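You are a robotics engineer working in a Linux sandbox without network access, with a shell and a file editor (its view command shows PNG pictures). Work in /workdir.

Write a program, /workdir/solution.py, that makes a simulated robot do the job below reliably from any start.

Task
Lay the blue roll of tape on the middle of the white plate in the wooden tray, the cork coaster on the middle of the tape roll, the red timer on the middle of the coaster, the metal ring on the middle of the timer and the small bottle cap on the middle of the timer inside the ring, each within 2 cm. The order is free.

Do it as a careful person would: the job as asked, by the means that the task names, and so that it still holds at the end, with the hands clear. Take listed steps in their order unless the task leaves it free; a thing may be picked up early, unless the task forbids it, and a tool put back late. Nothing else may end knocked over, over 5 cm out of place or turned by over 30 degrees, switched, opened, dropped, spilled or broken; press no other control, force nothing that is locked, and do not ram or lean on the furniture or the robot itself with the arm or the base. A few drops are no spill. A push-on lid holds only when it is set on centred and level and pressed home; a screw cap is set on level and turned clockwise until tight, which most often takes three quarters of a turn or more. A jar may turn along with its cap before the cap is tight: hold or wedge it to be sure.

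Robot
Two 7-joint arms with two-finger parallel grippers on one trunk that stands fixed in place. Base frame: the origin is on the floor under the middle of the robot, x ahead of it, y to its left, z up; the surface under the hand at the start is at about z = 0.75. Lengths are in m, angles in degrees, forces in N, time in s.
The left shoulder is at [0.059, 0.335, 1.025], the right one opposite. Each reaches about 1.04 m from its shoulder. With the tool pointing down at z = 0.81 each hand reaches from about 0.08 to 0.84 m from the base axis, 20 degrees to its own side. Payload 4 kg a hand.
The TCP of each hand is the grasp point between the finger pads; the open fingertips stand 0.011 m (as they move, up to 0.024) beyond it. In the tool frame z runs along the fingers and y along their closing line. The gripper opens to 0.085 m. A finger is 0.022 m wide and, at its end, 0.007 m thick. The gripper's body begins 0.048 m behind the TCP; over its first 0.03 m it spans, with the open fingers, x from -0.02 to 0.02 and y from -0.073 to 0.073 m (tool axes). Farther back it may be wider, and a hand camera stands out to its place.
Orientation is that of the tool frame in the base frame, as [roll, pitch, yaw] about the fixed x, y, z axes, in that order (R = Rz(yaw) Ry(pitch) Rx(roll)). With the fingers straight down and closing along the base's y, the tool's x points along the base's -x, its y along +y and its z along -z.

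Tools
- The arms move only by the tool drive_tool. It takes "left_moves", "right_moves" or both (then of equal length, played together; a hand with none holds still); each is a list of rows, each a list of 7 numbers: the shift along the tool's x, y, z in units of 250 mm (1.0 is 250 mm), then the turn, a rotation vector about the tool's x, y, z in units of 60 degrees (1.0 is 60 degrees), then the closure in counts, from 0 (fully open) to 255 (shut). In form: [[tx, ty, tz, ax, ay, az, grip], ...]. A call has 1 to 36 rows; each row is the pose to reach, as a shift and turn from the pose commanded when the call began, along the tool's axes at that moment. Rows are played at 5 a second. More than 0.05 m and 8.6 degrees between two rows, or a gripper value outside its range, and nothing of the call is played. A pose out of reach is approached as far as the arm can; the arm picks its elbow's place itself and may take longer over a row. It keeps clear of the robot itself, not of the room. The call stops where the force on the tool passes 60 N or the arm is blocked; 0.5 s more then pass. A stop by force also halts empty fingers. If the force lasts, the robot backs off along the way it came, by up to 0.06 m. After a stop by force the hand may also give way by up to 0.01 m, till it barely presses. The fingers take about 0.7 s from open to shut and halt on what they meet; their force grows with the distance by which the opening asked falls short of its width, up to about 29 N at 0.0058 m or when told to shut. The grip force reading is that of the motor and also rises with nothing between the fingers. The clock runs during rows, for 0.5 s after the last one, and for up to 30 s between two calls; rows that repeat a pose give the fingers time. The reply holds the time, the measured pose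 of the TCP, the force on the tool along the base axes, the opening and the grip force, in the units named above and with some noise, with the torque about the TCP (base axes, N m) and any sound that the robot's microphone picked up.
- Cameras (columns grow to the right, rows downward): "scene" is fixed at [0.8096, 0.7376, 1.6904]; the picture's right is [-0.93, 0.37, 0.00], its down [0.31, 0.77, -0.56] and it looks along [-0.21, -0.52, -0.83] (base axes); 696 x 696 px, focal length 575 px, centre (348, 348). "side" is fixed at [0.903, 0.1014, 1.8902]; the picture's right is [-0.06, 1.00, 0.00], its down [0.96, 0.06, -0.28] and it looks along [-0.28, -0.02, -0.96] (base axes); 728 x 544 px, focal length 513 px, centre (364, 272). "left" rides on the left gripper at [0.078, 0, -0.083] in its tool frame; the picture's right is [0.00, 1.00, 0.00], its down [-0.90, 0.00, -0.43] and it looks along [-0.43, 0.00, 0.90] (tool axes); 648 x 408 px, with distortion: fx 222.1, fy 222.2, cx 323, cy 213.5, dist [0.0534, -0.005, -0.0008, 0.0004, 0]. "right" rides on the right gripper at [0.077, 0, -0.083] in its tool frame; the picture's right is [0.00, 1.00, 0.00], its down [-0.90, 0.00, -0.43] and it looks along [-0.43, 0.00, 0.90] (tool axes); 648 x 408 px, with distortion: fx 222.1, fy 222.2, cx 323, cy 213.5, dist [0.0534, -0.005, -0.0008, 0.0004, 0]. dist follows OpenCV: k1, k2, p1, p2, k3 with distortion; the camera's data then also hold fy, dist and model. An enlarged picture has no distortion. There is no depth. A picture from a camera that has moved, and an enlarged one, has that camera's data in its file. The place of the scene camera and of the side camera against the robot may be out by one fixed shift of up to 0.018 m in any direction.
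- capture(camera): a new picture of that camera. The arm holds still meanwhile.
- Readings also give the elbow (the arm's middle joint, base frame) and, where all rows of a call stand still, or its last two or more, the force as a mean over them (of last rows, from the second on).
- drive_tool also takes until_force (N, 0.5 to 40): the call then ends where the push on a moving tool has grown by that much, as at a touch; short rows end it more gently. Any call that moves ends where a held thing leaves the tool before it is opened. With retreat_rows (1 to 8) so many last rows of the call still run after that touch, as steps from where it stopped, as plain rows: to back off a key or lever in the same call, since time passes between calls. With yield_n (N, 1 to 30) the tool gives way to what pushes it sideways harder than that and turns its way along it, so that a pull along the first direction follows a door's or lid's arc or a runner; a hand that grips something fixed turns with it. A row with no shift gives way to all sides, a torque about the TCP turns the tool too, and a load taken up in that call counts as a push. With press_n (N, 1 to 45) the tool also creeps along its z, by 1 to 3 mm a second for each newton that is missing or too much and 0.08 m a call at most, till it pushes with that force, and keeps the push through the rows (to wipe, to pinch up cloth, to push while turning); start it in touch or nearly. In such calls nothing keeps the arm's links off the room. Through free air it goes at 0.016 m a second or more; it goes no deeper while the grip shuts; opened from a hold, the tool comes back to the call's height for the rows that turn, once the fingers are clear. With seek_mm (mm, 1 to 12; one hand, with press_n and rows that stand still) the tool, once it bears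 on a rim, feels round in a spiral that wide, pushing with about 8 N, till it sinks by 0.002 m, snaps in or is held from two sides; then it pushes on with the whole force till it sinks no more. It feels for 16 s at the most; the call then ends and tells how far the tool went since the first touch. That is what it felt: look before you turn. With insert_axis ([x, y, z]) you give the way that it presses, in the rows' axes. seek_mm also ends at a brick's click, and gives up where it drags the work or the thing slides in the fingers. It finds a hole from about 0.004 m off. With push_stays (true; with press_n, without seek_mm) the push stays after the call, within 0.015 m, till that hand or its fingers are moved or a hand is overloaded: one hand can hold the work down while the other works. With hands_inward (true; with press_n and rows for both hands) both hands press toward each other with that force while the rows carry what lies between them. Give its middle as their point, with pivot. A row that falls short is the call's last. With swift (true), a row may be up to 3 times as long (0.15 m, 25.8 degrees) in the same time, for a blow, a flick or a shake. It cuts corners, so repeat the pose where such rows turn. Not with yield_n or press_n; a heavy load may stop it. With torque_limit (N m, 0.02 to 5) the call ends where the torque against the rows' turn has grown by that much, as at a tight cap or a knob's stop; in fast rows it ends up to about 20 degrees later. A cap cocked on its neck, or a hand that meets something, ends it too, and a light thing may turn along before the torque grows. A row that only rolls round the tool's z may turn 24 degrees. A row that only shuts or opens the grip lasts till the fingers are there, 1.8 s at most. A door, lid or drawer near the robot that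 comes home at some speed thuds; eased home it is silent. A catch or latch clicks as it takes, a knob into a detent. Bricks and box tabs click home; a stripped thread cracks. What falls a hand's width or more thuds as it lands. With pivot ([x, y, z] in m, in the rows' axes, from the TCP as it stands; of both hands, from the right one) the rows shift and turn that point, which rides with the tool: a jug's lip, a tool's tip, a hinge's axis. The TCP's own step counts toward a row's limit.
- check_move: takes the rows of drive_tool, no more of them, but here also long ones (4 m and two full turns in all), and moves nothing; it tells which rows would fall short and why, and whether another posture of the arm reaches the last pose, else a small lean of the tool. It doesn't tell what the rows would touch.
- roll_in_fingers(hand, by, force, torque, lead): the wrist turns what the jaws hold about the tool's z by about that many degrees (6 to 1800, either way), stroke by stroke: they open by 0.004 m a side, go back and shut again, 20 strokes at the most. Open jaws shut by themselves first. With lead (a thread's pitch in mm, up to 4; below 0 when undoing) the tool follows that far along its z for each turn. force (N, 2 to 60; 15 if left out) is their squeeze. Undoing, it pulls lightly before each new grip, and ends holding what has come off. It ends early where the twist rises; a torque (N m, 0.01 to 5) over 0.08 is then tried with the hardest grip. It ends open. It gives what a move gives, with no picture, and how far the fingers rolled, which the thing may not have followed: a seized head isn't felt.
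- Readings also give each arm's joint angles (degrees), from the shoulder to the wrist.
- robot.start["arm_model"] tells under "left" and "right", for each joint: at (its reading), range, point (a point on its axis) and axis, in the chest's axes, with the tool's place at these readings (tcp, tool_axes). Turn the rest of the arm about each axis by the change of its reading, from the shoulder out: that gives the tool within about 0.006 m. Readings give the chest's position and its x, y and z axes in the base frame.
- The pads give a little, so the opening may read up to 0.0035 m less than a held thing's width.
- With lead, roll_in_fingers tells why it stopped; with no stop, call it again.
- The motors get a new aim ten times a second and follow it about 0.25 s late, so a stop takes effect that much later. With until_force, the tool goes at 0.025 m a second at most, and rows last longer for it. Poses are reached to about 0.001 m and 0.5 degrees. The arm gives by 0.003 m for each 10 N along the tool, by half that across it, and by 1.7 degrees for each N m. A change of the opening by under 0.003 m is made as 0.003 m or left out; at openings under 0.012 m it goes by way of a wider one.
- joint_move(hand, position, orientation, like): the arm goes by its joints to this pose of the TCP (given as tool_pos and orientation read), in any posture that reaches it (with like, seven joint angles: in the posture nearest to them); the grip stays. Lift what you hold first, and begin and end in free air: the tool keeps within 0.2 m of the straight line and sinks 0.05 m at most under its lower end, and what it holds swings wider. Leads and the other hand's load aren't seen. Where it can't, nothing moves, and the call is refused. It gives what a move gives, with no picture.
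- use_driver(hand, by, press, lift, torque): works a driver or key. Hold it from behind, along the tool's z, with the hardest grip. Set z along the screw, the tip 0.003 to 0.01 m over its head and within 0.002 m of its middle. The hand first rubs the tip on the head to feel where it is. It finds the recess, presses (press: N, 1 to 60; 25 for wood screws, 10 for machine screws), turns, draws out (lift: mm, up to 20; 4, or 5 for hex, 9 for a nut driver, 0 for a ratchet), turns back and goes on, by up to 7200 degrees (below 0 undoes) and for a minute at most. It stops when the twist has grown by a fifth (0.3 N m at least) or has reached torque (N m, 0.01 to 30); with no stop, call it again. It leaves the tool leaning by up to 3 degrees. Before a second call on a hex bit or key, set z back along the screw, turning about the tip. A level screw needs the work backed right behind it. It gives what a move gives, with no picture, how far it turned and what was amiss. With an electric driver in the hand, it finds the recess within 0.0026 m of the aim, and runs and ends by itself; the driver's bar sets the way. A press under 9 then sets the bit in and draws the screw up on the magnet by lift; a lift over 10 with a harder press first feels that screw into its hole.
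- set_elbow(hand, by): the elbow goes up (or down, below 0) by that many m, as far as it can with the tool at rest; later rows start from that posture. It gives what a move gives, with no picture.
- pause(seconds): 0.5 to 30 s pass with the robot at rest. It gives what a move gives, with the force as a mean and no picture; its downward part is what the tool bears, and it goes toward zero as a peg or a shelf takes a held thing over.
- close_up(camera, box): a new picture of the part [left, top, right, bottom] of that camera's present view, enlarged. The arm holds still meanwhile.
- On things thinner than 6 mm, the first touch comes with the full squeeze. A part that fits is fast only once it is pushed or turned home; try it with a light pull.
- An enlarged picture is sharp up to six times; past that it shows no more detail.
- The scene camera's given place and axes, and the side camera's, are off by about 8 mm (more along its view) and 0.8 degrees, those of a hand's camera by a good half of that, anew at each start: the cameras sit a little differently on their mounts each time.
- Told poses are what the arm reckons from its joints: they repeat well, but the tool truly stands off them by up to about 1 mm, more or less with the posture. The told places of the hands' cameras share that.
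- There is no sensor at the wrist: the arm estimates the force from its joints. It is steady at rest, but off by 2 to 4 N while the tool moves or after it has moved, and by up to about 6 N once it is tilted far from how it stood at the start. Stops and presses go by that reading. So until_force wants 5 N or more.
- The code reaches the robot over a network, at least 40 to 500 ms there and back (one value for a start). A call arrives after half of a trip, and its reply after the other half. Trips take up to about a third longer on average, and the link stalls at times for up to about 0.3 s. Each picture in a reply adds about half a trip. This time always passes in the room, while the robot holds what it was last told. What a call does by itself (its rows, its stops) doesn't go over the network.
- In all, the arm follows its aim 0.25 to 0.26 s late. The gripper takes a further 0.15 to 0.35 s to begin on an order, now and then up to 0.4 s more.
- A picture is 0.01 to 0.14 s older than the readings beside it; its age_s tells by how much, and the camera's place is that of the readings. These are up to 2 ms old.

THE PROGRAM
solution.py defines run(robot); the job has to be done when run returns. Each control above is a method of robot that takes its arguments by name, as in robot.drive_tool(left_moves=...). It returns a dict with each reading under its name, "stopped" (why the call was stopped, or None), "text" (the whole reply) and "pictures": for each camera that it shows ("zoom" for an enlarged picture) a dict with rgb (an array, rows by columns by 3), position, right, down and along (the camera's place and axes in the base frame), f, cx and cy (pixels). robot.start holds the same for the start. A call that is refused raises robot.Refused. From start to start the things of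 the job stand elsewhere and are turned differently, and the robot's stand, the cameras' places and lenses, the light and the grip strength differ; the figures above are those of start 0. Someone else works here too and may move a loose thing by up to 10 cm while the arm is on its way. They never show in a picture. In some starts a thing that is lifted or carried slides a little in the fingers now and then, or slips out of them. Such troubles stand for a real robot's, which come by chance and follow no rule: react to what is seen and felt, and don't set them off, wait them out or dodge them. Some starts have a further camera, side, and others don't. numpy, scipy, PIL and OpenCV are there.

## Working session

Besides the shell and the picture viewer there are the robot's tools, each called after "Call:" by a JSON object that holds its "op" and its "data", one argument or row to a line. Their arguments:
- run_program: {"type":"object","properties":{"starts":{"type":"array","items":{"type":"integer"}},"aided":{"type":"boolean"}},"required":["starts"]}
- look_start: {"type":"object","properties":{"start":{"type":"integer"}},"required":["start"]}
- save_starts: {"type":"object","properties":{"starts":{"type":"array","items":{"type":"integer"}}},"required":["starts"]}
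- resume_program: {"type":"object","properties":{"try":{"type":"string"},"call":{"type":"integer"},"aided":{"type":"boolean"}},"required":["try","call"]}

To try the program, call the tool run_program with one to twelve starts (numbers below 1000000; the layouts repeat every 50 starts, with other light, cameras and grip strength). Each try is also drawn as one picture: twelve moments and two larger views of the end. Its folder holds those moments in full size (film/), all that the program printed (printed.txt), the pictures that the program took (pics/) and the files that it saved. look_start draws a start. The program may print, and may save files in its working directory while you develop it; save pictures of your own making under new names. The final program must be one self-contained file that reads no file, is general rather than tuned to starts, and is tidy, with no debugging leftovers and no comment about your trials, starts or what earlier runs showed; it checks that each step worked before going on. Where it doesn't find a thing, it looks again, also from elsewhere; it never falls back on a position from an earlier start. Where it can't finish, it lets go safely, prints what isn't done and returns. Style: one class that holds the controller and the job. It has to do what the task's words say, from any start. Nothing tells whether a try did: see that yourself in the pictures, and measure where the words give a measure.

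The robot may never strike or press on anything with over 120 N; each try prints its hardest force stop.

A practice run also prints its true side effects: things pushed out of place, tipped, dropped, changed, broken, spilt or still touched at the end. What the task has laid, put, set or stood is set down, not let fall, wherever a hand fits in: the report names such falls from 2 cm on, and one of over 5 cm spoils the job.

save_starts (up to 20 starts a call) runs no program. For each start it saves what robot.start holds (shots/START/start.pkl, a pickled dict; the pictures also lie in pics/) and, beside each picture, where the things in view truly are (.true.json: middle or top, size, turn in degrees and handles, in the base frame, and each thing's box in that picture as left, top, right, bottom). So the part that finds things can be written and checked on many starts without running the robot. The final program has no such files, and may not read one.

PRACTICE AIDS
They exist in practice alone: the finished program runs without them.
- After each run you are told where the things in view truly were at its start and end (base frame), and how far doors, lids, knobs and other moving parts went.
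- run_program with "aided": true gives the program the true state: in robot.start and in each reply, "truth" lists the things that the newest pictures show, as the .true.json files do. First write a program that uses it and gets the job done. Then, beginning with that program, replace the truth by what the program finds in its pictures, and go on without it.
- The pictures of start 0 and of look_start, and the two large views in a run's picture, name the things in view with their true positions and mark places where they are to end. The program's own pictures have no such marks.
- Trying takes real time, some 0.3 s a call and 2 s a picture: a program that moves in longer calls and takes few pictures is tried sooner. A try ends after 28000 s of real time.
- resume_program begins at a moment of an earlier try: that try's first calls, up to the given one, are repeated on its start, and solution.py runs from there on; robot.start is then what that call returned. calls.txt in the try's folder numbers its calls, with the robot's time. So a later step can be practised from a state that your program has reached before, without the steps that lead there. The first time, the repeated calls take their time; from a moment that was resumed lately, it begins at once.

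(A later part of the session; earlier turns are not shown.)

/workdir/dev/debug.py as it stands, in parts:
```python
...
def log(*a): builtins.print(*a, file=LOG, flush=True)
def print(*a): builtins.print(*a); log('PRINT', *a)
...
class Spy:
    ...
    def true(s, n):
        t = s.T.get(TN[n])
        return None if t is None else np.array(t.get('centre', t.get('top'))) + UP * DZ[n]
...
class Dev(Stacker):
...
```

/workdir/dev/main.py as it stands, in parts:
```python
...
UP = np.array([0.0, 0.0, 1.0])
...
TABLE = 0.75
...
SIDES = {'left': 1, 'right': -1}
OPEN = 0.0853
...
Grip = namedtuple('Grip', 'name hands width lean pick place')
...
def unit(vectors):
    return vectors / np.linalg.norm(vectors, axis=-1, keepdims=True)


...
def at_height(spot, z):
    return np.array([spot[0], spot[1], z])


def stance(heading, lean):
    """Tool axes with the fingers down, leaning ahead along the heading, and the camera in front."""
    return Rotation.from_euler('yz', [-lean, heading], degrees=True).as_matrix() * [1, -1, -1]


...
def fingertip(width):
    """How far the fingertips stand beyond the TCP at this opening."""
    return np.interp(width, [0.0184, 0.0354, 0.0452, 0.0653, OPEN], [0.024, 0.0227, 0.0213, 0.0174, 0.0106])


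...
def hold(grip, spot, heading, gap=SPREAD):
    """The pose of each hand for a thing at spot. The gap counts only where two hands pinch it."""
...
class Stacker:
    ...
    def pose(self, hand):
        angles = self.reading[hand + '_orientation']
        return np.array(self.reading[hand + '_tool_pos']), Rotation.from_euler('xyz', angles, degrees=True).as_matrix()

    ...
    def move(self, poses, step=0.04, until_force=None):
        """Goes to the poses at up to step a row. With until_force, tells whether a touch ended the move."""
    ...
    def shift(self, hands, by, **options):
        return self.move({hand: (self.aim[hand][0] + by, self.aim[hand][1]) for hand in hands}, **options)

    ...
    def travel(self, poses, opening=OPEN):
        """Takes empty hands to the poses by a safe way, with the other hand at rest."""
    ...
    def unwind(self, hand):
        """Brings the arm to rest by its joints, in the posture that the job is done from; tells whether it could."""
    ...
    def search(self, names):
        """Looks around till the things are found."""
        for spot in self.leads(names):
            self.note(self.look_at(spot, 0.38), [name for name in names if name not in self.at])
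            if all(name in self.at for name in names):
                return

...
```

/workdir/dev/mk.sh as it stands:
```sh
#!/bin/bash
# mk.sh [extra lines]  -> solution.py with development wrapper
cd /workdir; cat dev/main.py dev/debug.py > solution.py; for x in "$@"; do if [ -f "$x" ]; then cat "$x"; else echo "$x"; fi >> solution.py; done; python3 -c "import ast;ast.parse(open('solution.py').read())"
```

```bash
cd /workdir/dev; awk '/PICK coaster/{n++} n==1||n==2' ../runs/017_start31/log.txt | cut -c1-250 | head -75
```

```text
PICK coaster {'left': 1, 'right': -1} 10 -4 4 [ 0.4048 -0.3591  0.75  ] [ 0.6803 -0.0866  0.79  ]
  #136 277 rise/shift l [0.6361, -0.0558, 0.9502] J[34, 47, 1, 55, -1, 63, 1] F[-1.0, 1.6, -2.6] w0.0853 r [0.4001, -0.5201, 1.0513] J[-35, 12, -6, 92, 1, 76, 28] F[-0.1, 1.0, 1.6] w0.0853  
  #137 281 hover/travel l [0.4158, -0.2501, 0.9509] J[66, 53, 12, 41, -1, 81, -55] F[0.3, 2.1, 0.6] w0.0848 r [0.4009, -0.4691, 0.9497] J[-33, 9, -8, 117, -3, 45, 24] F[-1.0, 0.7, 0.4] w0.0853  
  #138 282 hover/travel l [0.4151, -0.2497, 0.8637] J[66, 56, 11, 51, -1, 68, -56] F[-1.5, 2.4, 0.8] w0.0853 r [0.4009, -0.4689, 0.863] J[-31, 19, -7, 126, -2, 26, 23] F[-1.1, 4.1, 2.6] w0.0853  
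     v38 pick/hover/has_moved coaster ok sc 0.99 sh 1.00 gr -0.3 err 0.6 0.4 0.0 tilt 0
     v39 pick/hover/has_moved coaster ok sc 0.99 sh 1.00 gr -0.5 err 1.2 -1.4 0.0 tilt 0
  #142 284 pick/pick l [0.4161, -0.2504, 0.8641] J[66, 56, 11, 51, -1, 68, -56] F[-2.8, 2.2, 0.4] w0.0848 r [0.401, -0.4689, 0.8632] J[-31, 19, -7, 126, -2, 26, 23] F[-0.9, 3.8, 2.6] w0.0853  
  #143 289 pick/pick l [0.4157, -0.2502, 0.763] J[66, 63, 11, 56, -2, 56, -57] F[-0.1, 1.5, 1.2] w0.0848 r [0.4007, -0.4692, 0.7631] J[-30, 35, -6, 131, -2, 5, 23] F[-0.1, 1.1, -0.3] w0.0853  
     v40 pick/pick/has_moved coaster ok sc 0.72 sh 0.67 gr -0.5 err 1.1 0.9 0.0 tilt 0
     v41 pick/pick/has_moved coaster NO sc 0.50 sh 0.51 gr -1.3 err 2.8 -0.9 0.0 tilt 0
  #146 293 pick/pick l [0.4144, -0.265, 0.7628] J[67, 65, 11, 51, -2, 59, -58] F[-0.9, 5.0, 0.6] w0.0853 r [0.4022, -0.4553, 0.7637] J[-27, 34, -5, 131, -2, 5, 21] F[-0.1, 0.3, 0.8] w0.0853  
  #147 295 bring/carry l [0.4148, -0.2647, 0.8479] J[67, 59, 11, 47, -1, 69, -57] F[-2.1, 0.6, -2.0] w0.0853 r [0.4023, -0.4556, 0.8474] J[-28, 21, -6, 127, -3, 23, 21] F[-0.4, 1.9, 1.3] w0.0853  
  #148 300 bring/carry l [0.6076, 0.0047, 0.8476] J[39, 49, 11, 70, -3, 54, -34] F[-2.6, 1.0, 0.0] w0.0848 r [0.6195, -0.1863, 0.8476] J[16, 41, 1, 86, 2, 43, -13] F[-0.1, 4.0, 1.0] w0.0853  
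   HELD coaster [-222.7 -256.8  -84.5] tilt 0
     v42 transfer/see_top/locate tape ok sc 0.99 sh 1.00 gr -0.7 err 0.2 -0.5 -0.5 tilt 0
   HELD coaster [-222.7 -256.8  -84.5] tilt 0
     v43 transfer/see_top/locate tape ok sc 0.99 sh 1.00 gr -0.7 err 1.0 -1.1 -0.5 tilt 0
  #151 302 bring/carry l [0.6071, 0.0047, 0.8697] J[39, 47, 12, 68, -3, 57, -34] F[-0.5, 0.6, -0.8] w0.0848 r [0.6197, -0.1863, 0.8697] J[15, 39, 0, 85, 2, 46, -12] F[0.1, 1.8, 1.3] w0.0853  
  #152 304 bring/carry l [0.678, 0.009, 0.847] J[34, 57, 11, 52, -4, 63, -31] F[-2.3, 0.6, -0.6] w0.0848 r [0.6903, -0.182, 0.8472] J[14, 49, 0, 69, 2, 52, -11] F[-1.8, 3.3, 1.1] w0.0853  
  #153 305 set_down/carry l [0.6777, 0.0079, 0.8228] J[34, 59, 11, 53, -4, 60, -31] F[-1.6, 1.2, 1.2] w0.0848 r [0.6898, -0.1814, 0.8234] J[15, 51, 1, 71, 2, 49, -11] F[-0.9, 3.6, 2.2] w0.0853  
   HELD coaster [-293.1 -256.2  -60. ] tilt 0
     v44 drift/drift/locate coaster NO sc 0.37 sh 0.18 gr -0.0 err 271.6 284.3 60.0 tilt 0
   HELD coaster [-293.1 -256.2  -60. ] tilt 0
     v45 drift/drift/locate coaster NO sc 0.32 sh 0.19 gr -0.1 err 273.3 264.9 60.0 tilt 0
  #156 307 bring/carry l [0.6776, 0.0089, 0.8472] J[34, 57, 11, 52, -4, 63, -31] F[-1.0, 1.0, -1.0] w0.0848 r [0.6904, -0.1823, 0.8477] J[14, 49, 1, 69, 2, 52, -11] F[-1.7, 2.4, 0.5] w0.0853  
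  #157 313 bring/carry l [0.4149, -0.2635, 0.8469] J[67, 59, 12, 48, -2, 68, -57] F[-0.5, 2.1, 0.9] w0.0848 r [0.4029, -0.4543, 0.8466] J[-28, 21, -6, 128, -3, 22, 21] F[-2.0, 3.0, 1.1] w0.0853  
  #158 316 set_down/carry l [0.4145, -0.2624, 0.7828] J[67, 63, 11, 52, -2, 60, -57] F[-0.9, 1.8, 1.1] w0.0848 r [0.4018, -0.4536, 0.7824] J[-27, 31, -6, 131, -2, 8, 21] F[-1.4, 1.7, 0.2] w0.0853  
   HELD coaster [  0.5  -4.2 -19.5] tilt 0
     v46 drift/drift/locate coaster NO sc 0.60 sh 0.30 gr -0.5 err 4.5 11.9 19.5 tilt 0
   HELD coaster [  0.5  -4.2 -19.5] tilt 0
     v47 drift/drift/locate coaster NO sc 0.35 sh 0.31 gr -0.4 err 4.0 -12.0 19.5 tilt 0
PRINT Setback: the coaster is not seen level between the hands
  #161 319 let_go/shift l [0.4144, -0.2628, 0.7681] J[67, 64, 11, 52, -2, 59, -58] F[-1.2, 0.6, -0.1] w0.0848 r [0.4026, -0.4538, 0.7682] J[-27, 34, -6, 132, -2, 6, 21] F[-1.5, 2.6, 0.8] w0.0853 stopped in row 5 (right hand): the force on the tool ch
  #162 321 let_go/release l [0.4158, -0.2498, 0.7681] J[67, 62, 11, 56, -2, 57, -57] F[-0.5, -0.3, 0.6] w0.0848 r [0.4013, -0.4674, 0.7681] J[-30, 34, -6, 131, -1, 6, 22] F[-1.5, 2.8, 2.1] w0.0853  
  #163 324 rise/shift l [0.4151, -0.249, 0.9506] J[66, 53, 11, 42, -1, 80, -55] F[-1.3, 0.4, -2.3] w0.0853 r [0.4012, -0.4678, 0.9503] J[-32, 9, -8, 117, -3, 44, 23] F[-1.5, 2.8, 0.0] w0.0853  
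  #164 331 let_go/rest l [0.3997, 0.5197, 1.0315] J[-1, 13, 36, 97, -8, 73, 38] F[0.3, -0.8, -0.2] w0.0848 r [0.4004, -0.5204, 1.0298] J[-34, 13, -6, 95, 1, 72, 28] F[0.1, 1.2, -0.6] w0.0853  
  #165 336 look_at/travel r [0.6302, -0.1071, 0.9489] J[12, 37, -17, 76, 13, 54, -8] F[-0.2, 2.8, 0.3] w0.0853  
  #166 337 look_at/travel r [0.63, -0.1069, 0.9295] J[12, 38, -16, 79, 14, 50, -9] F[0.6, 1.9, -0.6] w0.0853  
     v48 inspect/inspect/look_at plate ok sc 1.00 sh 1.00 gr -0.1 err 1.3 -0.5 0.0 tilt None
     v48 inspect/inspect/look_at coaster NO sc 0.31 sh 0.17 gr -0.3 err 286.2 271.8 40.0 tilt 0
     v48 inspect/inspect/look_at tape ok sc 0.98 sh 1.00 gr -0.7 err 1.4 -1.2 -0.5 tilt 0
STACK ['plate', 'tape'] [1.6] cpu 14
  #168 338 rise/shift r [0.6297, -0.1065, 0.9492] J[12, 36, -17, 77, 13, 53, -9] F[-0.9, 1.5, 1.5] w0.0853  
  #169 343 leads/rest r [0.4007, -0.5203, 1.0298] J[-34, 13, -5, 95, 1, 72, 28] F[-0.3, 2.6, -0.1] w0.0853  
  #171 346 look_at/travel r [0.3445, -0.3598, 1.029] J[-28, -12, -16, 122, -6, 55, 10] F[-2.0, 2.5, 1.3] w0.0853  
  #173 348 travel/rest r [0.4002, -0.5201, 1.0294] J[-34, 13, -5, 95, 1, 72, 28] F[-2.8, 1.8, -0.2] w0.0853  
  #174 353 look_at/travel r [0.6312, -0.1062, 0.9498] J[12, 37, -16, 77, 13, 54, -9] F[-0.7, 1.8, 1.8] w0.0853  
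  #175 354 look_at/travel r [0.631, -0.1076, 0.9294] J[12, 38, -16, 79, 14, 51, -9] F[-1.9, 3.5, 0.3] w0.0853  
     v51 inspect/inspect/look_at plate ok sc 1.00 sh 1.00 gr -0.1 err 1.2 -0.4 0.0 tilt None
     v51 inspect/inspect/look_at tape ok sc 0.98 sh 1.00 gr -0.6 err 1.3 -1.0 -0.5 tilt 0
STACK ['plate', 'tape'] [1.4] cpu 14
PICK coaster {'left': 1, 'right': -1} 15 6 -6 [ 0.4059 -0.3626  0.75  ] [ 0.6813 -0.087   0.79  ]
  #177 355 rise/shift l [0.3997, 0.5193, 1.0522] J[-1, 12, 36, 93, -7, 77, 38] F[-0.1, 1.5, -1.0] w0.0853 r [0.6314, -0.1075, 0.9501] J[12, 36, -16, 77, 13, 54, -8] F[0.8, 0.3, 0.2] w0.0853  
  #178 363 hover/travel l [0.4003, -0.253, 0.9505] J[69, 52, 8, 43, 8, 80, -71] F[-0.7, 2.3, 0.0] w0.0848 r [0.4225, -0.4712, 0.9485] J[-39, 10, -13, 118, -9, 40, 39] F[-0.4, 2.0, 0.4] w0.0853  
  #179 364 hover/travel l [0.4004, -0.2526, 0.8644] J[69, 56, 8, 53, 9, 67, -74] F[-0.1, 0.6, 1.0] w0.0853 r [0.4216, -0.4707, 0.8637] J[-38, 20, -13, 126, -10, 22, 41] F[-1.2, 2.4, 1.7] w0.0853  
     v52 pick/hover/has_moved coaster ok sc 0.99 sh 1.00 gr -0.2 err 0.9 -0.1 0.0 tilt 0
     v53 pick/hover/has_moved coaster ok sc 0.99 sh 1.00 gr -0.5 err 1.4 -1.7 0.0 tilt 0
  #183 366 pick/pick l [0.4004, -0.2536, 0.864] J[69, 56, 8, 52, 8, 67, -74] F[0.2, 0.8, -0.2] w0.0848 r [0.4225, -0.4714, 0.8639] J[-38, 20, -13, 125, -10, 22, 41] F[-1.5, 2.1, 2.0] w0.0853  
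  #184 371 pick/pick l [0.4003, -0.2536, 0.7638] J[69, 63, 8, 57, 8, 56, -76] F[-0.3, 0.8, 1.3] w0.0848 r [0.4226, -0.4717, 0.7636] J[-38, 37, -14, 130, -9, 2, 43] F[-0.3, 4.2, 2.3] w0.0853  
     v54 pick/pick/has_moved coaster ok sc 0.73 sh 0.84 gr -0.1 err 0.7 1.0 0.0 tilt 0
     v55 pick/pick/has_moved coaster NO sc 0.48 sh 0.49 gr -0.2 err 1.5 -0.7 0.0 tilt 0
  #187 374 pick/pick l [0.4014, -0.2671, 0.764] J[69, 64, 8, 53, 8, 58, -76] F[-1.3, 4.6, 0.1] w0.0853 r [0.4209, -0.4572, 0.7637] J[-36, 36, -13, 132, -10, 0, 42] F[-0.2, 0.5, 1.7] w0.0853  
  #188 377 bring/carry l [0.401, -0.2667, 0.8484] J[70, 59, 8, 49, 8, 68, -74] F[-0.3, 2.8, -0.7] w0.0853 r [0.4215, -0.4576, 0.8481] J[-36, 22, -12, 128, -10, 18, 40] F[0.7, 0.1, 1.1] w0.0853  
  #189 382 bring/carry l [0.6272, 0.0149, 0.8481] J[32, 47, 0, 75, 9, 45, -32] F[-1.6, 2.0, -1.0] w0.0853 r [0.6058, -0.1756, 0.8474] J[28, 38, 15, 94, -6, 35, -20] F[-0.2, -0.2, 1.4] w0.0853  
   HELD coaster [-1.6 -0.3  0.1] tilt 2
     v56 transfer/see_top/locate tape ok sc 0.78 sh 0.77 gr -0.8 err 0.4 -0.5 -0.5 tilt 0
   HELD coaster [-0.7  0.8  0.1] tilt 2
     v57 transfer/see_top/locate tape ok sc 0.78 sh 0.76 gr -0.6 err 0.5 -1.5 -0.5 tilt 0
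  #192 384 bring/carry l [0.6262, 0.014, 0.87] J[32, 45, -1, 73, 9, 48, -31] F[-1.0, 1.1, 0.3] w0.0853 r [0.6065, -0.1744, 0.8698] J[29, 37, 16, 93, -5, 38, -20] F[0.5, 2.3, 2.0] w0.0853  
  #193 386 bring/carry l [0.6956, 0.0073, 0.8477] J[29, 56, -1, 56, 8, 54, -27] F[-1.2, 2.1, 0.5] w0.0848 r [0.6748, -0.1828, 0.8471] J[24, 45, 14, 80, -6, 42, -17] F[-0.6, 2.3, 2.1] w0.0853  
  #194 387 set_down/carry l [0.6958, 0.0069, 0.8239] J[29, 57, -1, 58, 8, 52, -27] F[-1.3, 1.2, 1.3] w0.0848 r [0.6749, -0.1824, 0.8236] J[24, 47, 14, 81, -7, 39, -17] F[-0.9, 2.5, 0.0] w0.0853  
   HELD coaster [-84.2  -7.2 -26.9] tilt 15
     v58 drift/drift/locate coaster NO sc 0.34 sh 0.20 gr 0.2 err 80.3 7.8 26.9 tilt 15
   HELD coaster [-84.2  -7.2 -26.9] tilt 15
     v59 drift/drift/locate coaster NO sc 0.37 sh 0.17 gr 0.0 err 76.7 -16.8 26.9 tilt 15
```

View /workdir/runs/017_start31/film.png

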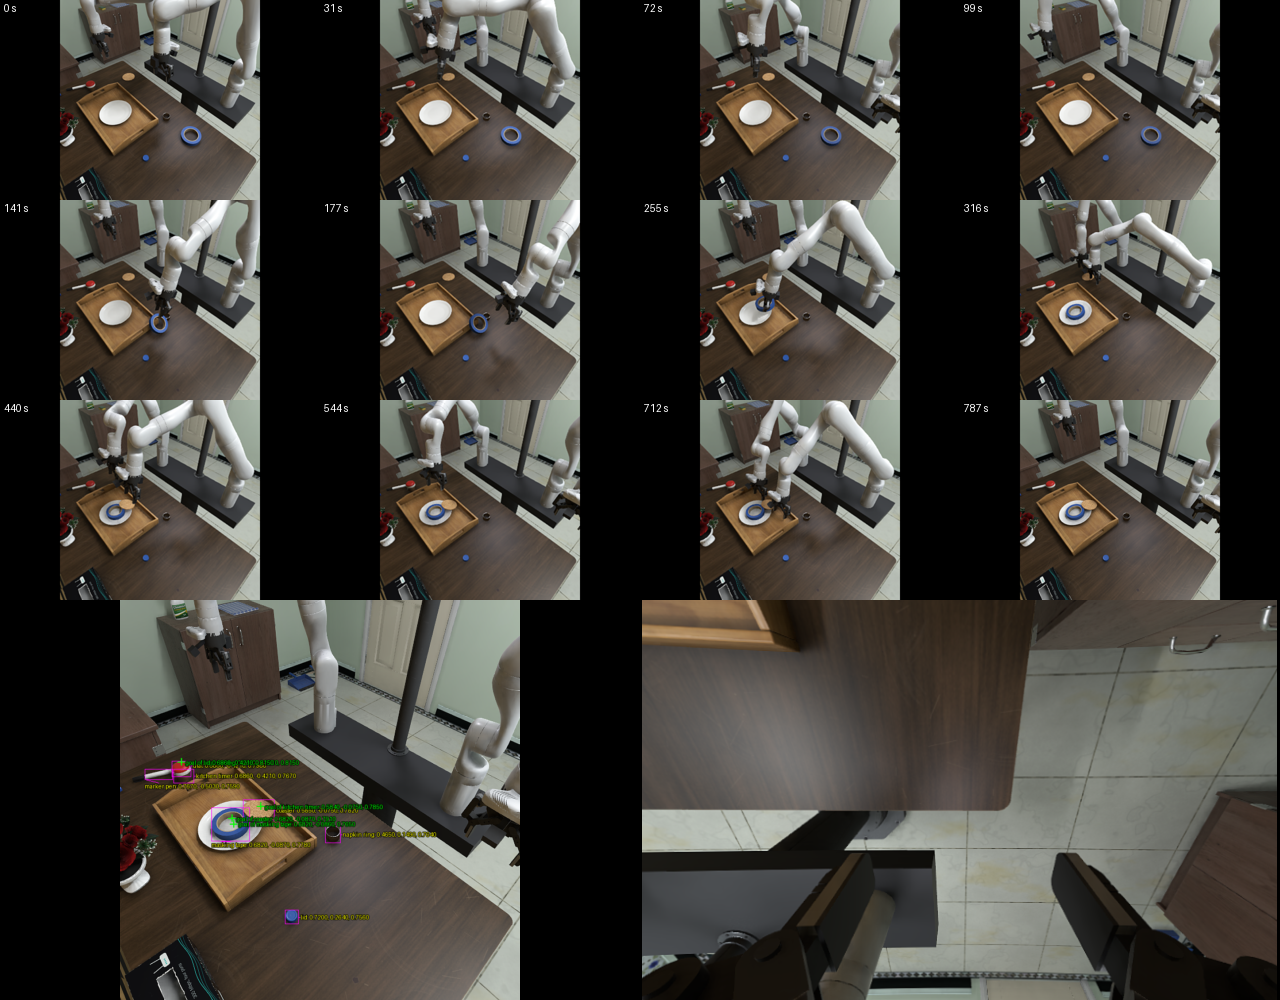

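```bash
cd /workdir/dev; ls ../runs | tr '\n' ' '; echo; grep -l hands_inward *.py; cat > pinch.py <<'E'
import glob,re,sys,numpy as np
np.set_printoptions(precision=1,suppress=True,linewidth=200)
rx=re.compile(r"#(\d+) \d+ (\S+) l \[(.*?)\] J(\[.*?\]) F(\[.*?\]) w(\S+) r \[(.*?)\] J(\[.*?\]) F(\[.*?\]) w(\S+)")
for f in sorted(glob.glob('/workdir/runs/%s/log.txt'%sys.argv[1])):
    out=None
    for l in open(f):
        if l.startswith('PICK'):
            if out: print(out)
            out=f.split('/')[-2].replace('_start','_')+' L'+l.split('}')[1].split('[')[0] if 'coaster' in l else None; k=0; F0=None
        if out is None: continue
        m=rx.search(l)
        if m and ('pick' in m[2] or 'carry' in m[2]):
            a,b=(np.array(eval('['+m[i]+']')) for i in (3,7)); d=a-b; D=np.linalg.norm(d[:2]); u=d/np.linalg.norm(d)
            F=(np.array(eval(m[5]))@u-np.array(eval(m[9]))@u)/2
            if D>.2: F0=F
            elif k<5: out+=' | %.1f z%+.1f F%.1f'%(D*1e3,d[2]*1e3,F-(F0 or 0))+(' Z%.1f'%(a[2]*500+b[2]*500-750) if k==0 else ''); k+=1
        if 'HELD coaster' in l: last=l.split('coaster')[1].strip()
        if 'drift [' in l or 'PRINT' in l: print(out,'=>',re.sub(' +',' ',last)); out=None
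E
python3 pinch.py '01[2-7]*' | cut -c1-190
```

```text
003_start0 004_start0 005_start0 006_start0 007_start0 008_start1 008_start14 008_start17 008_start2 008_start5 008_start9 009_start17 009_start21 009_start22 009_start9 010_start1 010_start13 010_start14 010_start24 010_start32 010_start37 010_start6 010_start8 011_start10 011_start2 011_start3 011_start4 011_start5 011_start7 012_start11 012_start12 012_start4 012_start5 013_start11 013_start12 013_start15 013_start4 014_start16 014_start18 014_start19 014_start20 014_start21 014_start24 014_start32 014_start37 015_start22 015_start23 015_start25 015_start26 016_start15 016_start27 016_start28 016_start29 017_start27 017_start29 017_start30 017_start31 
012_11 L 20 -3 -3  | 191.7 z+0.2 F2.8 Z14.6 | 191.0 z+0.5 F2.3 | 191.3 z+1.2 F2.5 | 192.3 z-0.1 F2.0 | 190.9 z+0.3 F2.2 => [-0.8 -0.2 0.9] tilt 1
012_12 L 25 35 -2  | 192.8 z-0.8 F3.2 Z15.1 | 192.2 z+0.2 F1.5 | 191.2 z+0.5 F3.6 | 191.7 z+1.1 F3.9 | 191.8 z+0.5 F2.9 => [-0.8 0.3 0. ] tilt 1
012_5 L 15 2 -3  | 191.0 z+0.3 F3.2 Z13.9 | 191.2 z-0.2 F1.4 | 192.1 z+1.6 F3.1 | 192.0 z+0.0 F2.4 | 192.4 z+0.9 F1.9 => [-0. 0.4 0.8] tilt 2
013_11 L 20 -3 -3  | 191.5 z+0.1 F1.3 Z14.5 | 191.9 z-0.7 F1.9 | 191.0 z+1.2 F1.9 | 191.3 z+1.1 F0.8 | 192.2 z+1.3 F1.4 => [-0.6 -0.5 -0.1] tilt 0
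013_12 L 25 35 -2  | 192.5 z+0.0 F1.7 Z15.0 | 191.6 z+0.3 F0.8 | 191.8 z-0.3 F0.3 | 192.3 z-0.8 F1.2 | 192.4 z-0.2 F1.2 => [-0.2 0. 0.6] tilt 4
013_15 L 20 17 0  | 192.1 z-0.9 F2.3 Z14.5 | 192.9 z-0.6 F2.3 | 192.5 z+2.1 F2.3 | 191.5 z+0.6 F3.0 | 191.1 z+0.9 F2.3 => [-3.3 -0.5 0.8] tilt 0
013_4 L 15 -15 0  | 192.2 z-0.1 F1.7 Z14.2 | 190.8 z-0.1 F0.8 | 192.0 z+0.9 F1.5 | 192.4 z-0.5 F1.4 | 191.8 z-0.6 F1.9 => [-0.9 -1.1 -0.1] tilt 2
014_16 L 15 16 5  | 192.1 z-0.8 F1.7 Z13.7 | 191.6 z-0.1 F1.9 | 191.6 z-0.1 F2.6 | 191.5 z+0.3 F2.6 | 191.8 z-1.3 F1.6 => [ 0.5 -0.1 1.4] tilt 0
014_18 L 30 -18 36  | 192.1 z+0.9 F4.1 Z15.4 | 191.5 z+0.5 F1.4 | 192.3 z-0.3 F1.0 | 192.3 z+0.0 F2.3 | 191.2 z+0.1 F1.5 => [ 0.7 -0.6 0.2] tilt 5
014_19 L 25 24 -1  | 191.9 z-1.0 F2.7 Z15.1 | 191.4 z+1.1 F1.5 | 191.4 z+0.1 F0.3 | 191.4 z+0.4 F0.5 | 191.4 z+0.5 F1.0 => [ 0.1 -0.1 1.1] tilt 1
014_20 L 10 12 4  | 192.9 z+0.4 F1.2 Z12.9 | 191.7 z+0.7 F1.2 | 191.1 z-0.1 F1.1 | 190.7 z-1.1 F-0.0 | 190.7 z+0.6 F0.5 => [-0.6 -0.1 1.1] tilt 1
014_21 L 35 2 -9  | 192.1 z-0.4 F2.7 Z15.5 | 191.3 z+0.9 F1.4 | 191.2 z-1.4 F1.5 | 191.2 z+0.0 F0.4 | 191.9 z-0.4 F0.6 => [-0.2 -0.3 1.1] tilt 0
014_24 L 35 0 -11  | 191.4 z+0.2 F2.0 Z15.5 | 191.7 z+0.7 F1.2 | 191.2 z+0.7 F1.8 | 192.1 z-0.2 F1.7 | 191.6 z+0.1 F1.4 => [-2.6 -0.1 0.3] tilt 0
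014_32 L 35 -7 -11  | 192.2 z-0.7 F3.3 Z15.5 | 192.1 z+1.0 F2.6 | 191.4 z-0.7 F1.7 | 192.0 z-0.5 F2.5 | 192.0 z-0.3 F2.1 => [-0.9 0.2 0.5] tilt 0
014_37 L 25 9 3  | 192.6 z+0.2 F2.6 Z15.1 | 190.8 z+0.1 F2.8 | 192.3 z-1.0 F1.9 | 192.0 z+0.0 F2.5 | 191.8 z-0.2 F1.8 => [-1.2 0.4 0.9] tilt 1
015_22 L 40 -70 -8  | 191.5 z-0.4 F2.5 Z16.0 | 191.2 z+0.2 F1.1 | 190.6 z+1.7 F3.3 | 190.7 z+0.3 F3.1 | 191.7 z+1.1 F2.4 => [-0.3 -0.3 0.2] tilt 5
015_23 L 15 7 -2  | 192.9 z+0.0 F2.5 Z13.7 | 191.6 z-0.9 F3.0 | 191.0 z-1.1 F1.6 | 190.4 z+0.7 F1.2 | 191.5 z-0.1 F2.2 => [-1.1 -0.2 1.1] tilt 1
015_23 L 20 0 8  | 192.1 z+0.2 F1.0 Z54.4 | 191.9 z+0.1 F2.7 | 191.7 z-0.9 F3.3 | 191.3 z+0.5 F2.2 | 191.8 z+0.5 F1.8 => [-2.1 -0.5 1.6] tilt 26
015_23 L 15 -1 -2 
015_23 L 25 29 8  | 191.4 z-0.2 F2.9 Z55.4 | 191.9 z+0.9 F2.7 | 191.4 z-0.7 F2.7 | 191.6 z+0.1 F2.4 | 192.1 z+0.2 F0.9 => [-1.9 0.9 1.2] tilt 13
015_23 L 15 -2 8  | 191.7 z+0.9 F2.5 Z54.0 | 191.6 z-0.5 F2.1 | 191.0 z-1.2 F1.7 | 191.4 z+0.3 F2.0 | 191.9 z+0.2 F2.4 => [-0.6 0.1 1.5] tilt 11
015_25 L 25 -1 -5  | 191.5 z+0.0 F2.6 Z15.3 | 191.7 z+0.8 F2.3 | 191.5 z-0.4 F2.7 | 192.0 z-0.6 F2.9 | 191.6 z+0.0 F2.8 => [ 1.5 1.1 -0.1] tilt 1
015_26 L 15 -3 -6  | 192.0 z+0.1 F2.4 Z13.9 | 191.6 z-0.1 F1.8 | 191.5 z-0.2 F2.2 | 191.6 z+0.3 F3.3 | 191.1 z-0.4 F2.6 => [-0.7 -0.2 0.9] tilt 1
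016_15 L 20 17 0  | 191.5 z+0.1 F3.1 Z14.5 | 192.1 z-0.2 F2.1 | 192.6 z-0.6 F1.6 | 191.6 z+0.1 F2.4 | 192.1 z-0.8 F2.3 => [-2.3 -0.3 0.2] tilt 0
016_27 L 15 -11 0  | 191.4 z+0.0 F3.1 Z13.9 | 192.3 z-0.2 F3.2 | 191.9 z-0.7 F3.3 | 191.9 z-1.0 F2.9 | 192.5 z-0.2 F3.1 => [-1.3 0.8 0.1] tilt 1
016_28 L 30 12 -3  | 192.1 z+0.0 F2.3 Z15.4 | 190.8 z-0.3 F1.4 | 191.5 z+0.2 F1.6 | 191.6 z+0.6 F1.6 | 191.5 z+0.1 F2.0 => [-0.4 0.4 -0. ] tilt 3
016_29 L 15 21 -1  | 192.0 z+0.3 F2.6 Z13.9 | 191.5 z-0.3 F2.1 | 191.7 z-0.4 F1.3 | 191.1 z-0.2 F2.3 | 192.0 z+0.5 F1.0 => [-0. -0.1 1.1] tilt 1
017_27 L 15 -11 0  | 191.9 z-0.3 F0.8 Z13.9 | 191.7 z-0.6 F0.3 | 191.5 z+0.6 F0.5 | 192.1 z+0.4 F0.2 | 191.3 z+0.0 F1.0 => [0.1 1.1 0.4] tilt 0
017_29 L 15 21 -1  | 192.1 z-0.3 F2.8 Z13.8 | 191.9 z+0.1 F3.3 | 191.5 z+1.2 F4.0 | 191.3 z-0.2 F2.8 | 191.8 z+0.4 F3.3 => [ 0.1 -0.3 1.1] tilt 1
017_30 L 15 18 0  | 192.3 z-0.1 F2.0 Z13.9 | 192.4 z+0.6 F2.2 | 190.9 z-0.5 F2.0 | 191.6 z+1.1 F2.1 | 191.5 z+0.5 F1.9 => [ 0.6 -0.1 1. ] tilt 1
017_31 L 10 -4 4  | 190.7 z-0.9 F2.1 Z13.2 | 191.3 z+0.5 F-0.9 | 191.4 z+0.0 F-1.6 | 191.4 z+0.0 F-0.8 | 191.4 z-0.2 F-1.5 => [ 0.5 -4.2 -19.5] tilt 0
017_31 L 15 6 -6  | 191.1 z+0.3 F3.8 Z13.9 | 192.0 z+0.3 F3.1 | 191.7 z+0.7 F2.7 | 189.4 z+0.2 F1.0 | 191.2 z+0.6 F1.6 => [216.4 255.8 13.3] tilt 15
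017_31 L 15 -7 -6  | 194.9 z-0.9 F2.6 Z38.2 | 189.6 z+0.3 F-1.0 | 191.3 z-0.5 F-0.7 | 190.1 z+0.0 F-0.8 | 191.7 z-0.9 F-1.2 => [ -2.2 -1.3 -13.3] tilt 15
017_31 L 15 4 -6  | 194.6 z+0.5 F3.2 Z38.2 | 190.0 z+0.6 F-0.8 | 190.8 z-0.6 F-0.0 | 189.9 z+0.6 F0.5 | 191.2 z+0.3 F-1.3 => [ -1. -0.7 -14.4] tilt 15
017_31 L 15 4 -6  | 192.1 z-0.2 F3.2 Z38.8 | 190.4 z+0.8 F0.4 | 190.9 z-0.1 F-0.5 | 191.1 z+0.1 F-0.2 | 190.8 z+0.9 F0.2 => [ 2.9 0.5 -14.2] tilt 15
017_31 L 15 4 -6  | 192.3 z+0.1 F2.6 Z38.8 | 190.4 z-0.4 F0.2 | 191.3 z+1.5 F0.3 | 190.8 z+0.5 F0.1 | 191.2 z-0.6 F0.1 => [ 3. 1.7 -14.1] tilt 15
017_31 L 15 3 -6 
017_31 L 15 4 -6  | 192.4 z-0.2 F3.7 Z41.8 | 192.2 z+0.3 F1.3 | 191.1 z+0.3 F2.8 | 191.0 z+0.7 F2.7 | 191.7 z+0.1 F1.7 => [ 3.4 -0.3 2. ] tilt 17
017_31 L 15 4 -6  | 192.7 z-0.5 F3.5 Z41.9 | 192.3 z+0.4 F1.8 | 191.1 z+0.4 F2.2 | 191.1 z+0.0 F1.9 | 191.1 z-0.6 F3.1 => [3.6 0.1 1.9] tilt 17
```

```bash
cd /workdir/dev; cat > x_pinch.py <<'E'

def xhold(spot, heading, gap, lean, roll, tip, dx=0):
    out = {}
    for hand, side in SIDES.items():
        base = stance(heading, lean); ahead = stance(heading, 0)[:, 0]
        behind = np.interp(lean, [0, 15], [0.011, 0.003])
        corner = spot - (behind - dx) * ahead + tip * UP - side * (0.05 + gap) * base[:, 1]
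        axes = base @ Rotation.from_euler('x', -side * roll, degrees=True).as_matrix()
        out[hand] = corner + axes @ [0.011, -side * 0.0496, -fingertip(OPEN)], axes
    return out
def run(robot):
    s = Dev(Spy(robot)); R = s.robot
    for h in SIDES: s.unwind(h)
    home = R.true('coaster').copy(); home[2] = TABLE
    def look(): R.capture(camera='left'); return R.true('coaster'), R.T['coaster'].get('tilt')
    first = True
    for gap, tip, roll, lean, dx in TRIALS:
        spot = at_height(R.true('coaster'), TABLE)
        H = lambda p, g: xhold(p, HEAD, g * 1e-3, lean, roll, tip * 1e-3, dx * 1e-3)
        try:
            if first: s.travel(H(spot + 0.03 * UP, 10)); first = False
            s.move(H(spot + 0.02 * UP, 10), step=0.01); s.move(H(spot, 10), step=0.005)
            s.move(H(spot, gap), step=0.003)
            F = lambda: round(float((np.array(s.reading['left_ft_force']) - s.reading['right_ft_force']) @ unit(s.pose('left')[0] - s.pose('right')[0]) / 2), 1)
            f0 = F()
            s.move(H(spot + 0.012 * UP, gap), step=0.004); a, ta = look()
            for d in ([0.03, 0.03, 0.02], [-0.02, -0.02, 0.012], [0.02, 0.0, 0.015]): s.move(H(home + d, gap), step=0.025)
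            s.move(H(home + 0.012 * UP, gap), step=0.025); b, tb = look()
            log('TRIAL', (gap, tip, roll, lean, dx), 'F', f0, F(), 'lift %.0f' % ((a[2] - TABLE) * 1e3), ta, 'end', ((b - home) * 1e3).round(0), tb, 'w', s.reading['left_grip_width'], s.reading['right_grip_width'])
            s.move(H(home + 0.001 * UP, gap), step=0.004); s.move(H(home + 0.001 * UP, 10), step=0.003); s.move(H(home + 0.03 * UP, 10), step=0.01); look()
        except Setback as e:
            log('TRIAL', (gap, tip, roll, lean, dx), 'setback', e); s.shift(SIDES, 0.03 * UP); look()
E
./mk.sh dev/x_pinch.py "HEAD=0" "TRIALS=[(g,t,r,15,0) for r in (0,10) for t in (0.8,2.5) for g in (-1,-2.5,-4,-6,-8)]"; python3 - <<'E'
import sys; sys.path.insert(0,'/workdir/dev')
from main import *
exec(open('/workdir/dev/x_pinch.py').read().split('def run')[0])
g=Grip('coaster',SIDES,OPEN,15,0,0); s=np.array([.4,0,.75])
print(hold(g,s,0,-.004)['left'][0], xhold(s,0,-.004,15,0,.0008)['left'][0], xhold(s,0,-.004,15,10,.0008)['left'])
E
```

```text
[0.4048817  0.0956     0.76388582] [0.4048817  0.0956     0.76388582] (array([0.40715258, 0.09668714, 0.7554108 ]), array([[ 0.96592583, -0.04494346,  0.254887  ],
       [ 0.        , -0.98480775, -0.17364818],
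       [ 0.25881905,  0.16773126, -0.95125124]]))
```

```bash
cd /workdir/dev; ./mk.sh dev/x_pinch.py "HEAD=0" "TRIALS=[(g,t,0,15,0) for t in (0.8,2.5,-0.7) for g in (-1,-2.5,-4,-6,-8,-11)]"
```

```text
(no output)
```

Call:
{"op": "run_program", "data": {
  "starts": [31,30],
  "aided": true
}}

```text
start 31: the program ran to its end; ended at 434 s after 256 calls; force stops 0; side effects: none; picture: runs/018_start31/film.png
truly, at the start (base frame, m): masking tape middle [0.454, 0.336, 0.762], turned 10.0 degrees; side plate top [0.68, -0.086, 0.765], turned -90.0 degrees; coaster middle [0.404, -0.359, 0.753], turned 108.0 degrees; kitchen timer middle [0.686, -0.421, 0.767], turned -7.0 degrees; coaster top [0.404, -0.359, 0.756], turned 108.0 degrees; napkin ring middle [0.465, 0.149, 0.764], turned -54.0 degrees; dial middle [0.686, -0.421, 0.798], turned to 0.0 degrees (shut 0.0, open 355.0); lid middle [0.72, 0.264, 0.756], turned -90.0 degrees; marker pen middle [0.767, -0.503, 0.759], turned -110.0 degrees; marker cap middle [0.816, -0.519, 0.758], turned -110.0 degrees; side plate middle [0.68, -0.086, 0.769], turned -90.0 degrees; wooden tray middle [0.68, -0.086, 0.781], turned -90.0 degrees
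truly, at the end (base frame, m): masking tape middle [0.454, 0.336, 0.762], turned 10.0 degrees; side plate top [0.68, -0.086, 0.765], turned -90.0 degrees; coaster middle [0.404, -0.36, 0.753], turned 110.0 degrees; kitchen timer middle [0.686, -0.421, 0.767], turned -7.0 degrees; coaster top [0.404, -0.36, 0.756], turned 110.0 degrees; napkin ring middle [0.465, 0.149, 0.764], turned -54.0 degrees; dial middle [0.686, -0.421, 0.798], turned to 0.0 degrees (shut 0.0, open 355.0); lid middle [0.72, 0.264, 0.756], turned -90.0 degrees; side plate middle [0.68, -0.086, 0.769], turned -90.0 degrees; wooden tray middle [0.68, -0.086, 0.781], turned -90.0 degrees; marker pen middle [0.767, -0.503, 0.759], turned -110.0 degrees; marker cap middle [0.816, -0.519, 0.758], turned -110.0 degrees
truly, parts that move: dial turns from 0 (shut) to 355 (open) degrees: 0 at the start, 0 to 0 on the way, 0 at the end

start 30: the program ran to its end; ended at 395 s after 256 calls; force stops 0; side effects: none; picture: runs/018_start30/film.png
truly, at the start (base frame, m): masking tape middle [0.551, 0.37, 0.762], turned 29.0 degrees; side plate top [0.73, -0.005, 0.765], turned -90.0 degrees; coaster middle [0.409, -0.135, 0.753], turned -155.0 degrees; kitchen timer middle [0.671, -0.351, 0.767], turned -57.0 degrees; coaster top [0.409, -0.135, 0.756], turned -155.0 degrees; napkin ring middle [0.429, 0.238, 0.764], turned -139.0 degrees; dial middle [0.671, -0.351, 0.798], turned to 0.0 degrees (shut 0.0, open 355.0); lid middle [0.77, 0.345, 0.756], turned -90.0 degrees
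truly, at the end (base frame, m): masking tape middle [0.551, 0.37, 0.762], turned 29.0 degrees; side plate top [0.73, -0.005, 0.765], turned -90.0 degrees; coaster middle [0.41, -0.136, 0.753], turned -152.0 degrees; kitchen timer middle [0.671, -0.351, 0.767], turned -57.0 degrees; coaster top [0.41, -0.136, 0.756], turned -152.0 degrees; napkin ring middle [0.429, 0.238, 0.764], turned -139.0 degrees; dial middle [0.671, -0.351, 0.798], turned to 0.0 degrees (shut 0.0, open 355.0); lid middle [0.77, 0.345, 0.756], turned -90.0 degrees; side plate middle [0.73, -0.005, 0.769], turned -90.0 degrees; wooden tray middle [0.73, -0.005, 0.781], turned -90.0 degrees; marker pen middle [0.817, -0.453, 0.759], turned -110.0 degrees
truly, parts that move: dial turns from 0 (shut) to 355 (open) degrees: 0 at the start, 0 to 0 on the way, 0 at the end
```

```bash
cd /workdir/runs; grep -E 'TRIAL|Error' 018*/log.txt | sed 's/.*start//; s/log.txt:TRIAL//; s/  */ /g'
```

```text
30/ (-1, 0.8, 0, 15, 0) F 2.8 3.6 lift 12 0 end [ 0. 0. 12.] 1 w 0.0852 0.0848
30/ (-2.5, 0.8, 0, 15, 0) F 3.6 2.5 lift 12 1 end [ 0. 0. 12.] 1 w 0.0852 0.0852
30/ (-4, 0.8, 0, 15, 0) F 3.0 3.3 lift 13 0 end [ 0. 0. 13.] 1 w 0.0852 0.0852
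30/ (-6, 0.8, 0, 15, 0) F 3.2 2.5 lift 14 0 end [ 0. 0. 13.] 0 w 0.0855 0.0855
30/ (-8, 0.8, 0, 15, 0) F 3.6 3.1 lift 15 0 end [ 0. -1. 14.] 0 w 0.0855 0.0855
30/ (-11, 0.8, 0, 15, 0) F 4.7 5.6 lift 15 1 end [-1. 0. 15.] 1 w 0.0852 0.0852
30/ (-1, 2.5, 0, 15, 0) F 1.6 3.1 lift 12 1 end [ 0. 0. 11.] 4 w 0.0852 0.0848
30/ (-2.5, 2.5, 0, 15, 0) F 2.3 2.4 lift 13 0 end [ 0. 0. 12.] 3 w 0.0852 0.0852
30/ (-4, 2.5, 0, 15, 0) F 3.0 2.3 lift 13 1 end [ 0. 0. 13.] 3 w 0.0852 0.0852
30/ (-6, 2.5, 0, 15, 0) F 3.9 3.0 lift 13 1 end [-1. 0. 14.] 4 w 0.0855 0.0855
30/ (-8, 2.5, 0, 15, 0) F 3.4 3.5 lift 15 1 end [-1. 0. 14.] 3 w 0.0855 0.0855
30/ (-11, 2.5, 0, 15, 0) F 4.5 5.4 lift 15 1 end [-1. 0. 15.] 3 w 0.0852 0.0852
30/ (-1, -0.7, 0, 15, 0) F 4.3 1.7 lift 10 0 end [ 0. 0. 11.] 1 w 0.0852 0.0848
30/ (-2.5, -0.7, 0, 15, 0) F 3.4 3.6 lift 10 1 end [ 0. 0. 11.] 2 w 0.0852 0.0852
30/ (-4, -0.7, 0, 15, 0) F 4.1 1.8 lift 11 0 end [ 0. 0. 12.] 0 w 0.0852 0.0852
30/ (-6, -0.7, 0, 15, 0) F 5.7 2.4 lift 12 0 end [-1. 0. 13.] 1 w 0.0855 0.0855
30/ (-8, -0.7, 0, 15, 0) F 6.1 3.3 lift 13 0 end [ 0. 0. 13.] 0 w 0.0855 0.0855
30/ (-11, -0.7, 0, 15, 0) F 7.5 4.3 lift 12 1 end [ 0. 0. 14.] 1 w 0.0852 0.0852
31/ (-1, 0.8, 0, 15, 0) F 1.8 0.5 lift 13 0 end [ 0. -1. 13.] 0 w 0.0853 0.0853
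31/ (-2.5, 0.8, 0, 15, 0) F 2.1 0.7 lift 12 0 end [ 0. 0. 13.] 1 w 0.0853 0.0853
31/ (-4, 0.8, 0, 15, 0) F 1.7 2.2 lift 13 1 end [ 0. 0. 13.] 0 w 0.0853 0.0853
31/ (-6, 0.8, 0, 15, 0) F 2.8 1.2 lift 14 0 end [-1. 0. 14.] 0 w 0.0855 0.0855
31/ (-8, 0.8, 0, 15, 0) F 3.0 1.4 lift 14 0 end [-1. 0. 14.] 0 w 0.0855 0.0855
31/ (-11, 0.8, 0, 15, 0) F 4.7 2.3 lift 15 1 end [-1. 0. 15.] 0 w 0.0853 0.0853
31/ (-1, 2.5, 0, 15, 0) F 0.4 -0.8 lift 0 0 end [ 0. -1. 0.] 0 w 0.0853 0.0853
31/ (-2.5, 2.5, 0, 15, 0) F 1.1 -0.9 lift 0 0 end [-1. -1. 0.] 0 w 0.0853 0.0853
31/ (-4, 2.5, 0, 15, 0) F 2.3 0.3 lift 0 0 end [-1. 0. 0.] 0 w 0.0853 0.0853
31/ (-6, 2.5, 0, 15, 0) F 2.4 -0.6 lift 0 0 end [-2. 12. 0.] 0 w 0.0853 0.0853
31/ (-8, 2.5, 0, 15, 0) F 2.0 -0.6 lift 0 0 end [-2. 29. 0.] 0 w 0.0853 0.0853
31/ (-11, 2.5, 0, 15, 0) F -0.5 -0.2 lift 0 0 end [-1. 47. 0.] 0 w 0.0853 0.0853
31/ (-1, -0.7, 0, 15, 0) F -0.6 1.8 lift 10 1 end [ 0. 0. 11.] 0 w 0.0853 0.0853
31/ (-2.5, -0.7, 0, 15, 0) F 1.9 1.8 lift 11 0 end [-1. 0. 11.] 0 w 0.0853 0.0853
31/ (-4, -0.7, 0, 15, 0) F 3.2 1.4 lift 12 0 end [ 0. -1. 12.] 0 w 0.0853 0.0853
31/ (-6, -0.7, 0, 15, 0) F 4.2 1.9 lift 12 0 end [ 1. 0. 13.] 0 w 0.0855 0.0855
31/ (-8, -0.7, 0, 15, 0) F 5.1 2.9 lift 12 1 end [ 0. -1. 13.] 0 w 0.0855 0.0855
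31/ (-11, -0.7, 0, 15, 0) F 6.3 4.1 lift 11 2 end [-1. -1. 14.] 0 w 0.0853 0.0853
```

```bash
cd /workdir/dev; ./mk.sh dev/x_pinch.py "HEAD=0" "TRIALS=[(-4.5,t,0,l,dx) for l,dx in ((15,0),(10,3),(25,-3),(35,3)) for t in (1.5,0.3,-1,-2.2,-3.5)]"
```

```text
(no output)
```

Call:
{"op": "run_program", "data": {
  "starts": [31,28],
  "aided": true
}}

```text
start 31: the program ran to its end; ended at 315 s after 189 calls; force stops 0; side effects: coaster was dropped, not set down; coaster was let fall 17 cm into its place; picture: runs/019_start31/film.png
truly, at the start (base frame, m): masking tape middle [0.454, 0.336, 0.762], turned 10.0 degrees; side plate top [0.68, -0.086, 0.765], turned -90.0 degrees; coaster middle [0.404, -0.359, 0.753], turned 108.0 degrees; kitchen timer middle [0.686, -0.421, 0.767], turned -7.0 degrees; coaster top [0.404, -0.359, 0.756], turned 108.0 degrees; napkin ring middle [0.465, 0.149, 0.764], turned -54.0 degrees; dial middle [0.686, -0.421, 0.798], turned to 0.0 degrees (shut 0.0, open 355.0); lid middle [0.72, 0.264, 0.756], turned -90.0 degrees; marker pen middle [0.767, -0.503, 0.759], turned -110.0 degrees; marker cap middle [0.816, -0.519, 0.758], turned -110.0 degrees; side plate middle [0.68, -0.086, 0.769], turned -90.0 degrees; wooden tray middle [0.68, -0.086, 0.781], turned -90.0 degrees
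truly, at the end (base frame, m): masking tape middle [0.454, 0.336, 0.762], turned 10.0 degrees; side plate top [0.68, -0.086, 0.765], turned -90.0 degrees; coaster middle [0.402, -0.358, 0.753], turned 112.0 degrees; kitchen timer middle [0.686, -0.421, 0.767], turned -7.0 degrees; coaster top [0.402, -0.358, 0.756], turned 112.0 degrees; napkin ring middle [0.465, 0.149, 0.764], turned -54.0 degrees; dial middle [0.686, -0.421, 0.798], turned to 0.0 degrees (shut 0.0, open 355.0); lid middle [0.72, 0.264, 0.756], turned -90.0 degrees; side plate middle [0.68, -0.086, 0.769], turned -90.0 degrees; wooden tray middle [0.68, -0.086, 0.781], turned -90.0 degrees; marker pen middle [0.767, -0.503, 0.759], turned -110.0 degrees; marker cap middle [0.816, -0.519, 0.758], turned -110.0 degrees
truly, parts that move: dial turns from 0 (shut) to 355 (open) degrees: 0 at the start, 0 to 0 on the way, 0 at the end

start 28: the program ran to its end; ended at 386 s after 268 calls; force stops 0; side effects: coaster is still touched; picture: runs/019_start28/film.png
truly, at the start (base frame, m): masking tape middle [0.72, 0.601, 0.762], turned -73.0 degrees; side plate top [0.78, 0.109, 0.765], turned -90.0 degrees; coaster middle [0.536, 0.144, 0.753], turned 44.0 degrees; kitchen timer middle [0.886, -0.248, 0.767], turned -41.0 degrees; coaster top [0.536, 0.144, 0.756], turned 44.0 degrees; napkin ring middle [0.432, 0.354, 0.764], turned -142.0 degrees; dial middle [0.886, -0.248, 0.798], turned to 0.0 degrees (shut 0.0, open 355.0); lid middle [0.82, 0.459, 0.756], turned -90.0 degrees; side plate middle [0.78, 0.109, 0.769], turned -90.0 degrees
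truly, at the end (base frame, m): masking tape middle [0.72, 0.601, 0.762], turned -73.0 degrees; side plate top [0.78, 0.109, 0.765], turned -90.0 degrees; coaster middle [0.534, 0.143, 0.786], turned 40.0 degrees; kitchen timer middle [0.886, -0.248, 0.767], turned -41.0 degrees; coaster top [0.534, 0.143, 0.789], turned 40.0 degrees; napkin ring middle [0.432, 0.354, 0.764], turned -142.0 degrees; dial middle [0.886, -0.248, 0.798], turned to 0.0 degrees (shut 0.0, open 355.0); lid middle [0.82, 0.459, 0.756], turned -90.0 degrees; side plate middle [0.78, 0.109, 0.769], turned -90.0 degrees; wooden tray middle [0.78, 0.109, 0.781], turned -90.0 degrees
truly, parts that move: dial turns from 0 (shut) to 355 (open) degrees: 0 at the start, 0 to 0 on the way, 0 at the end
```

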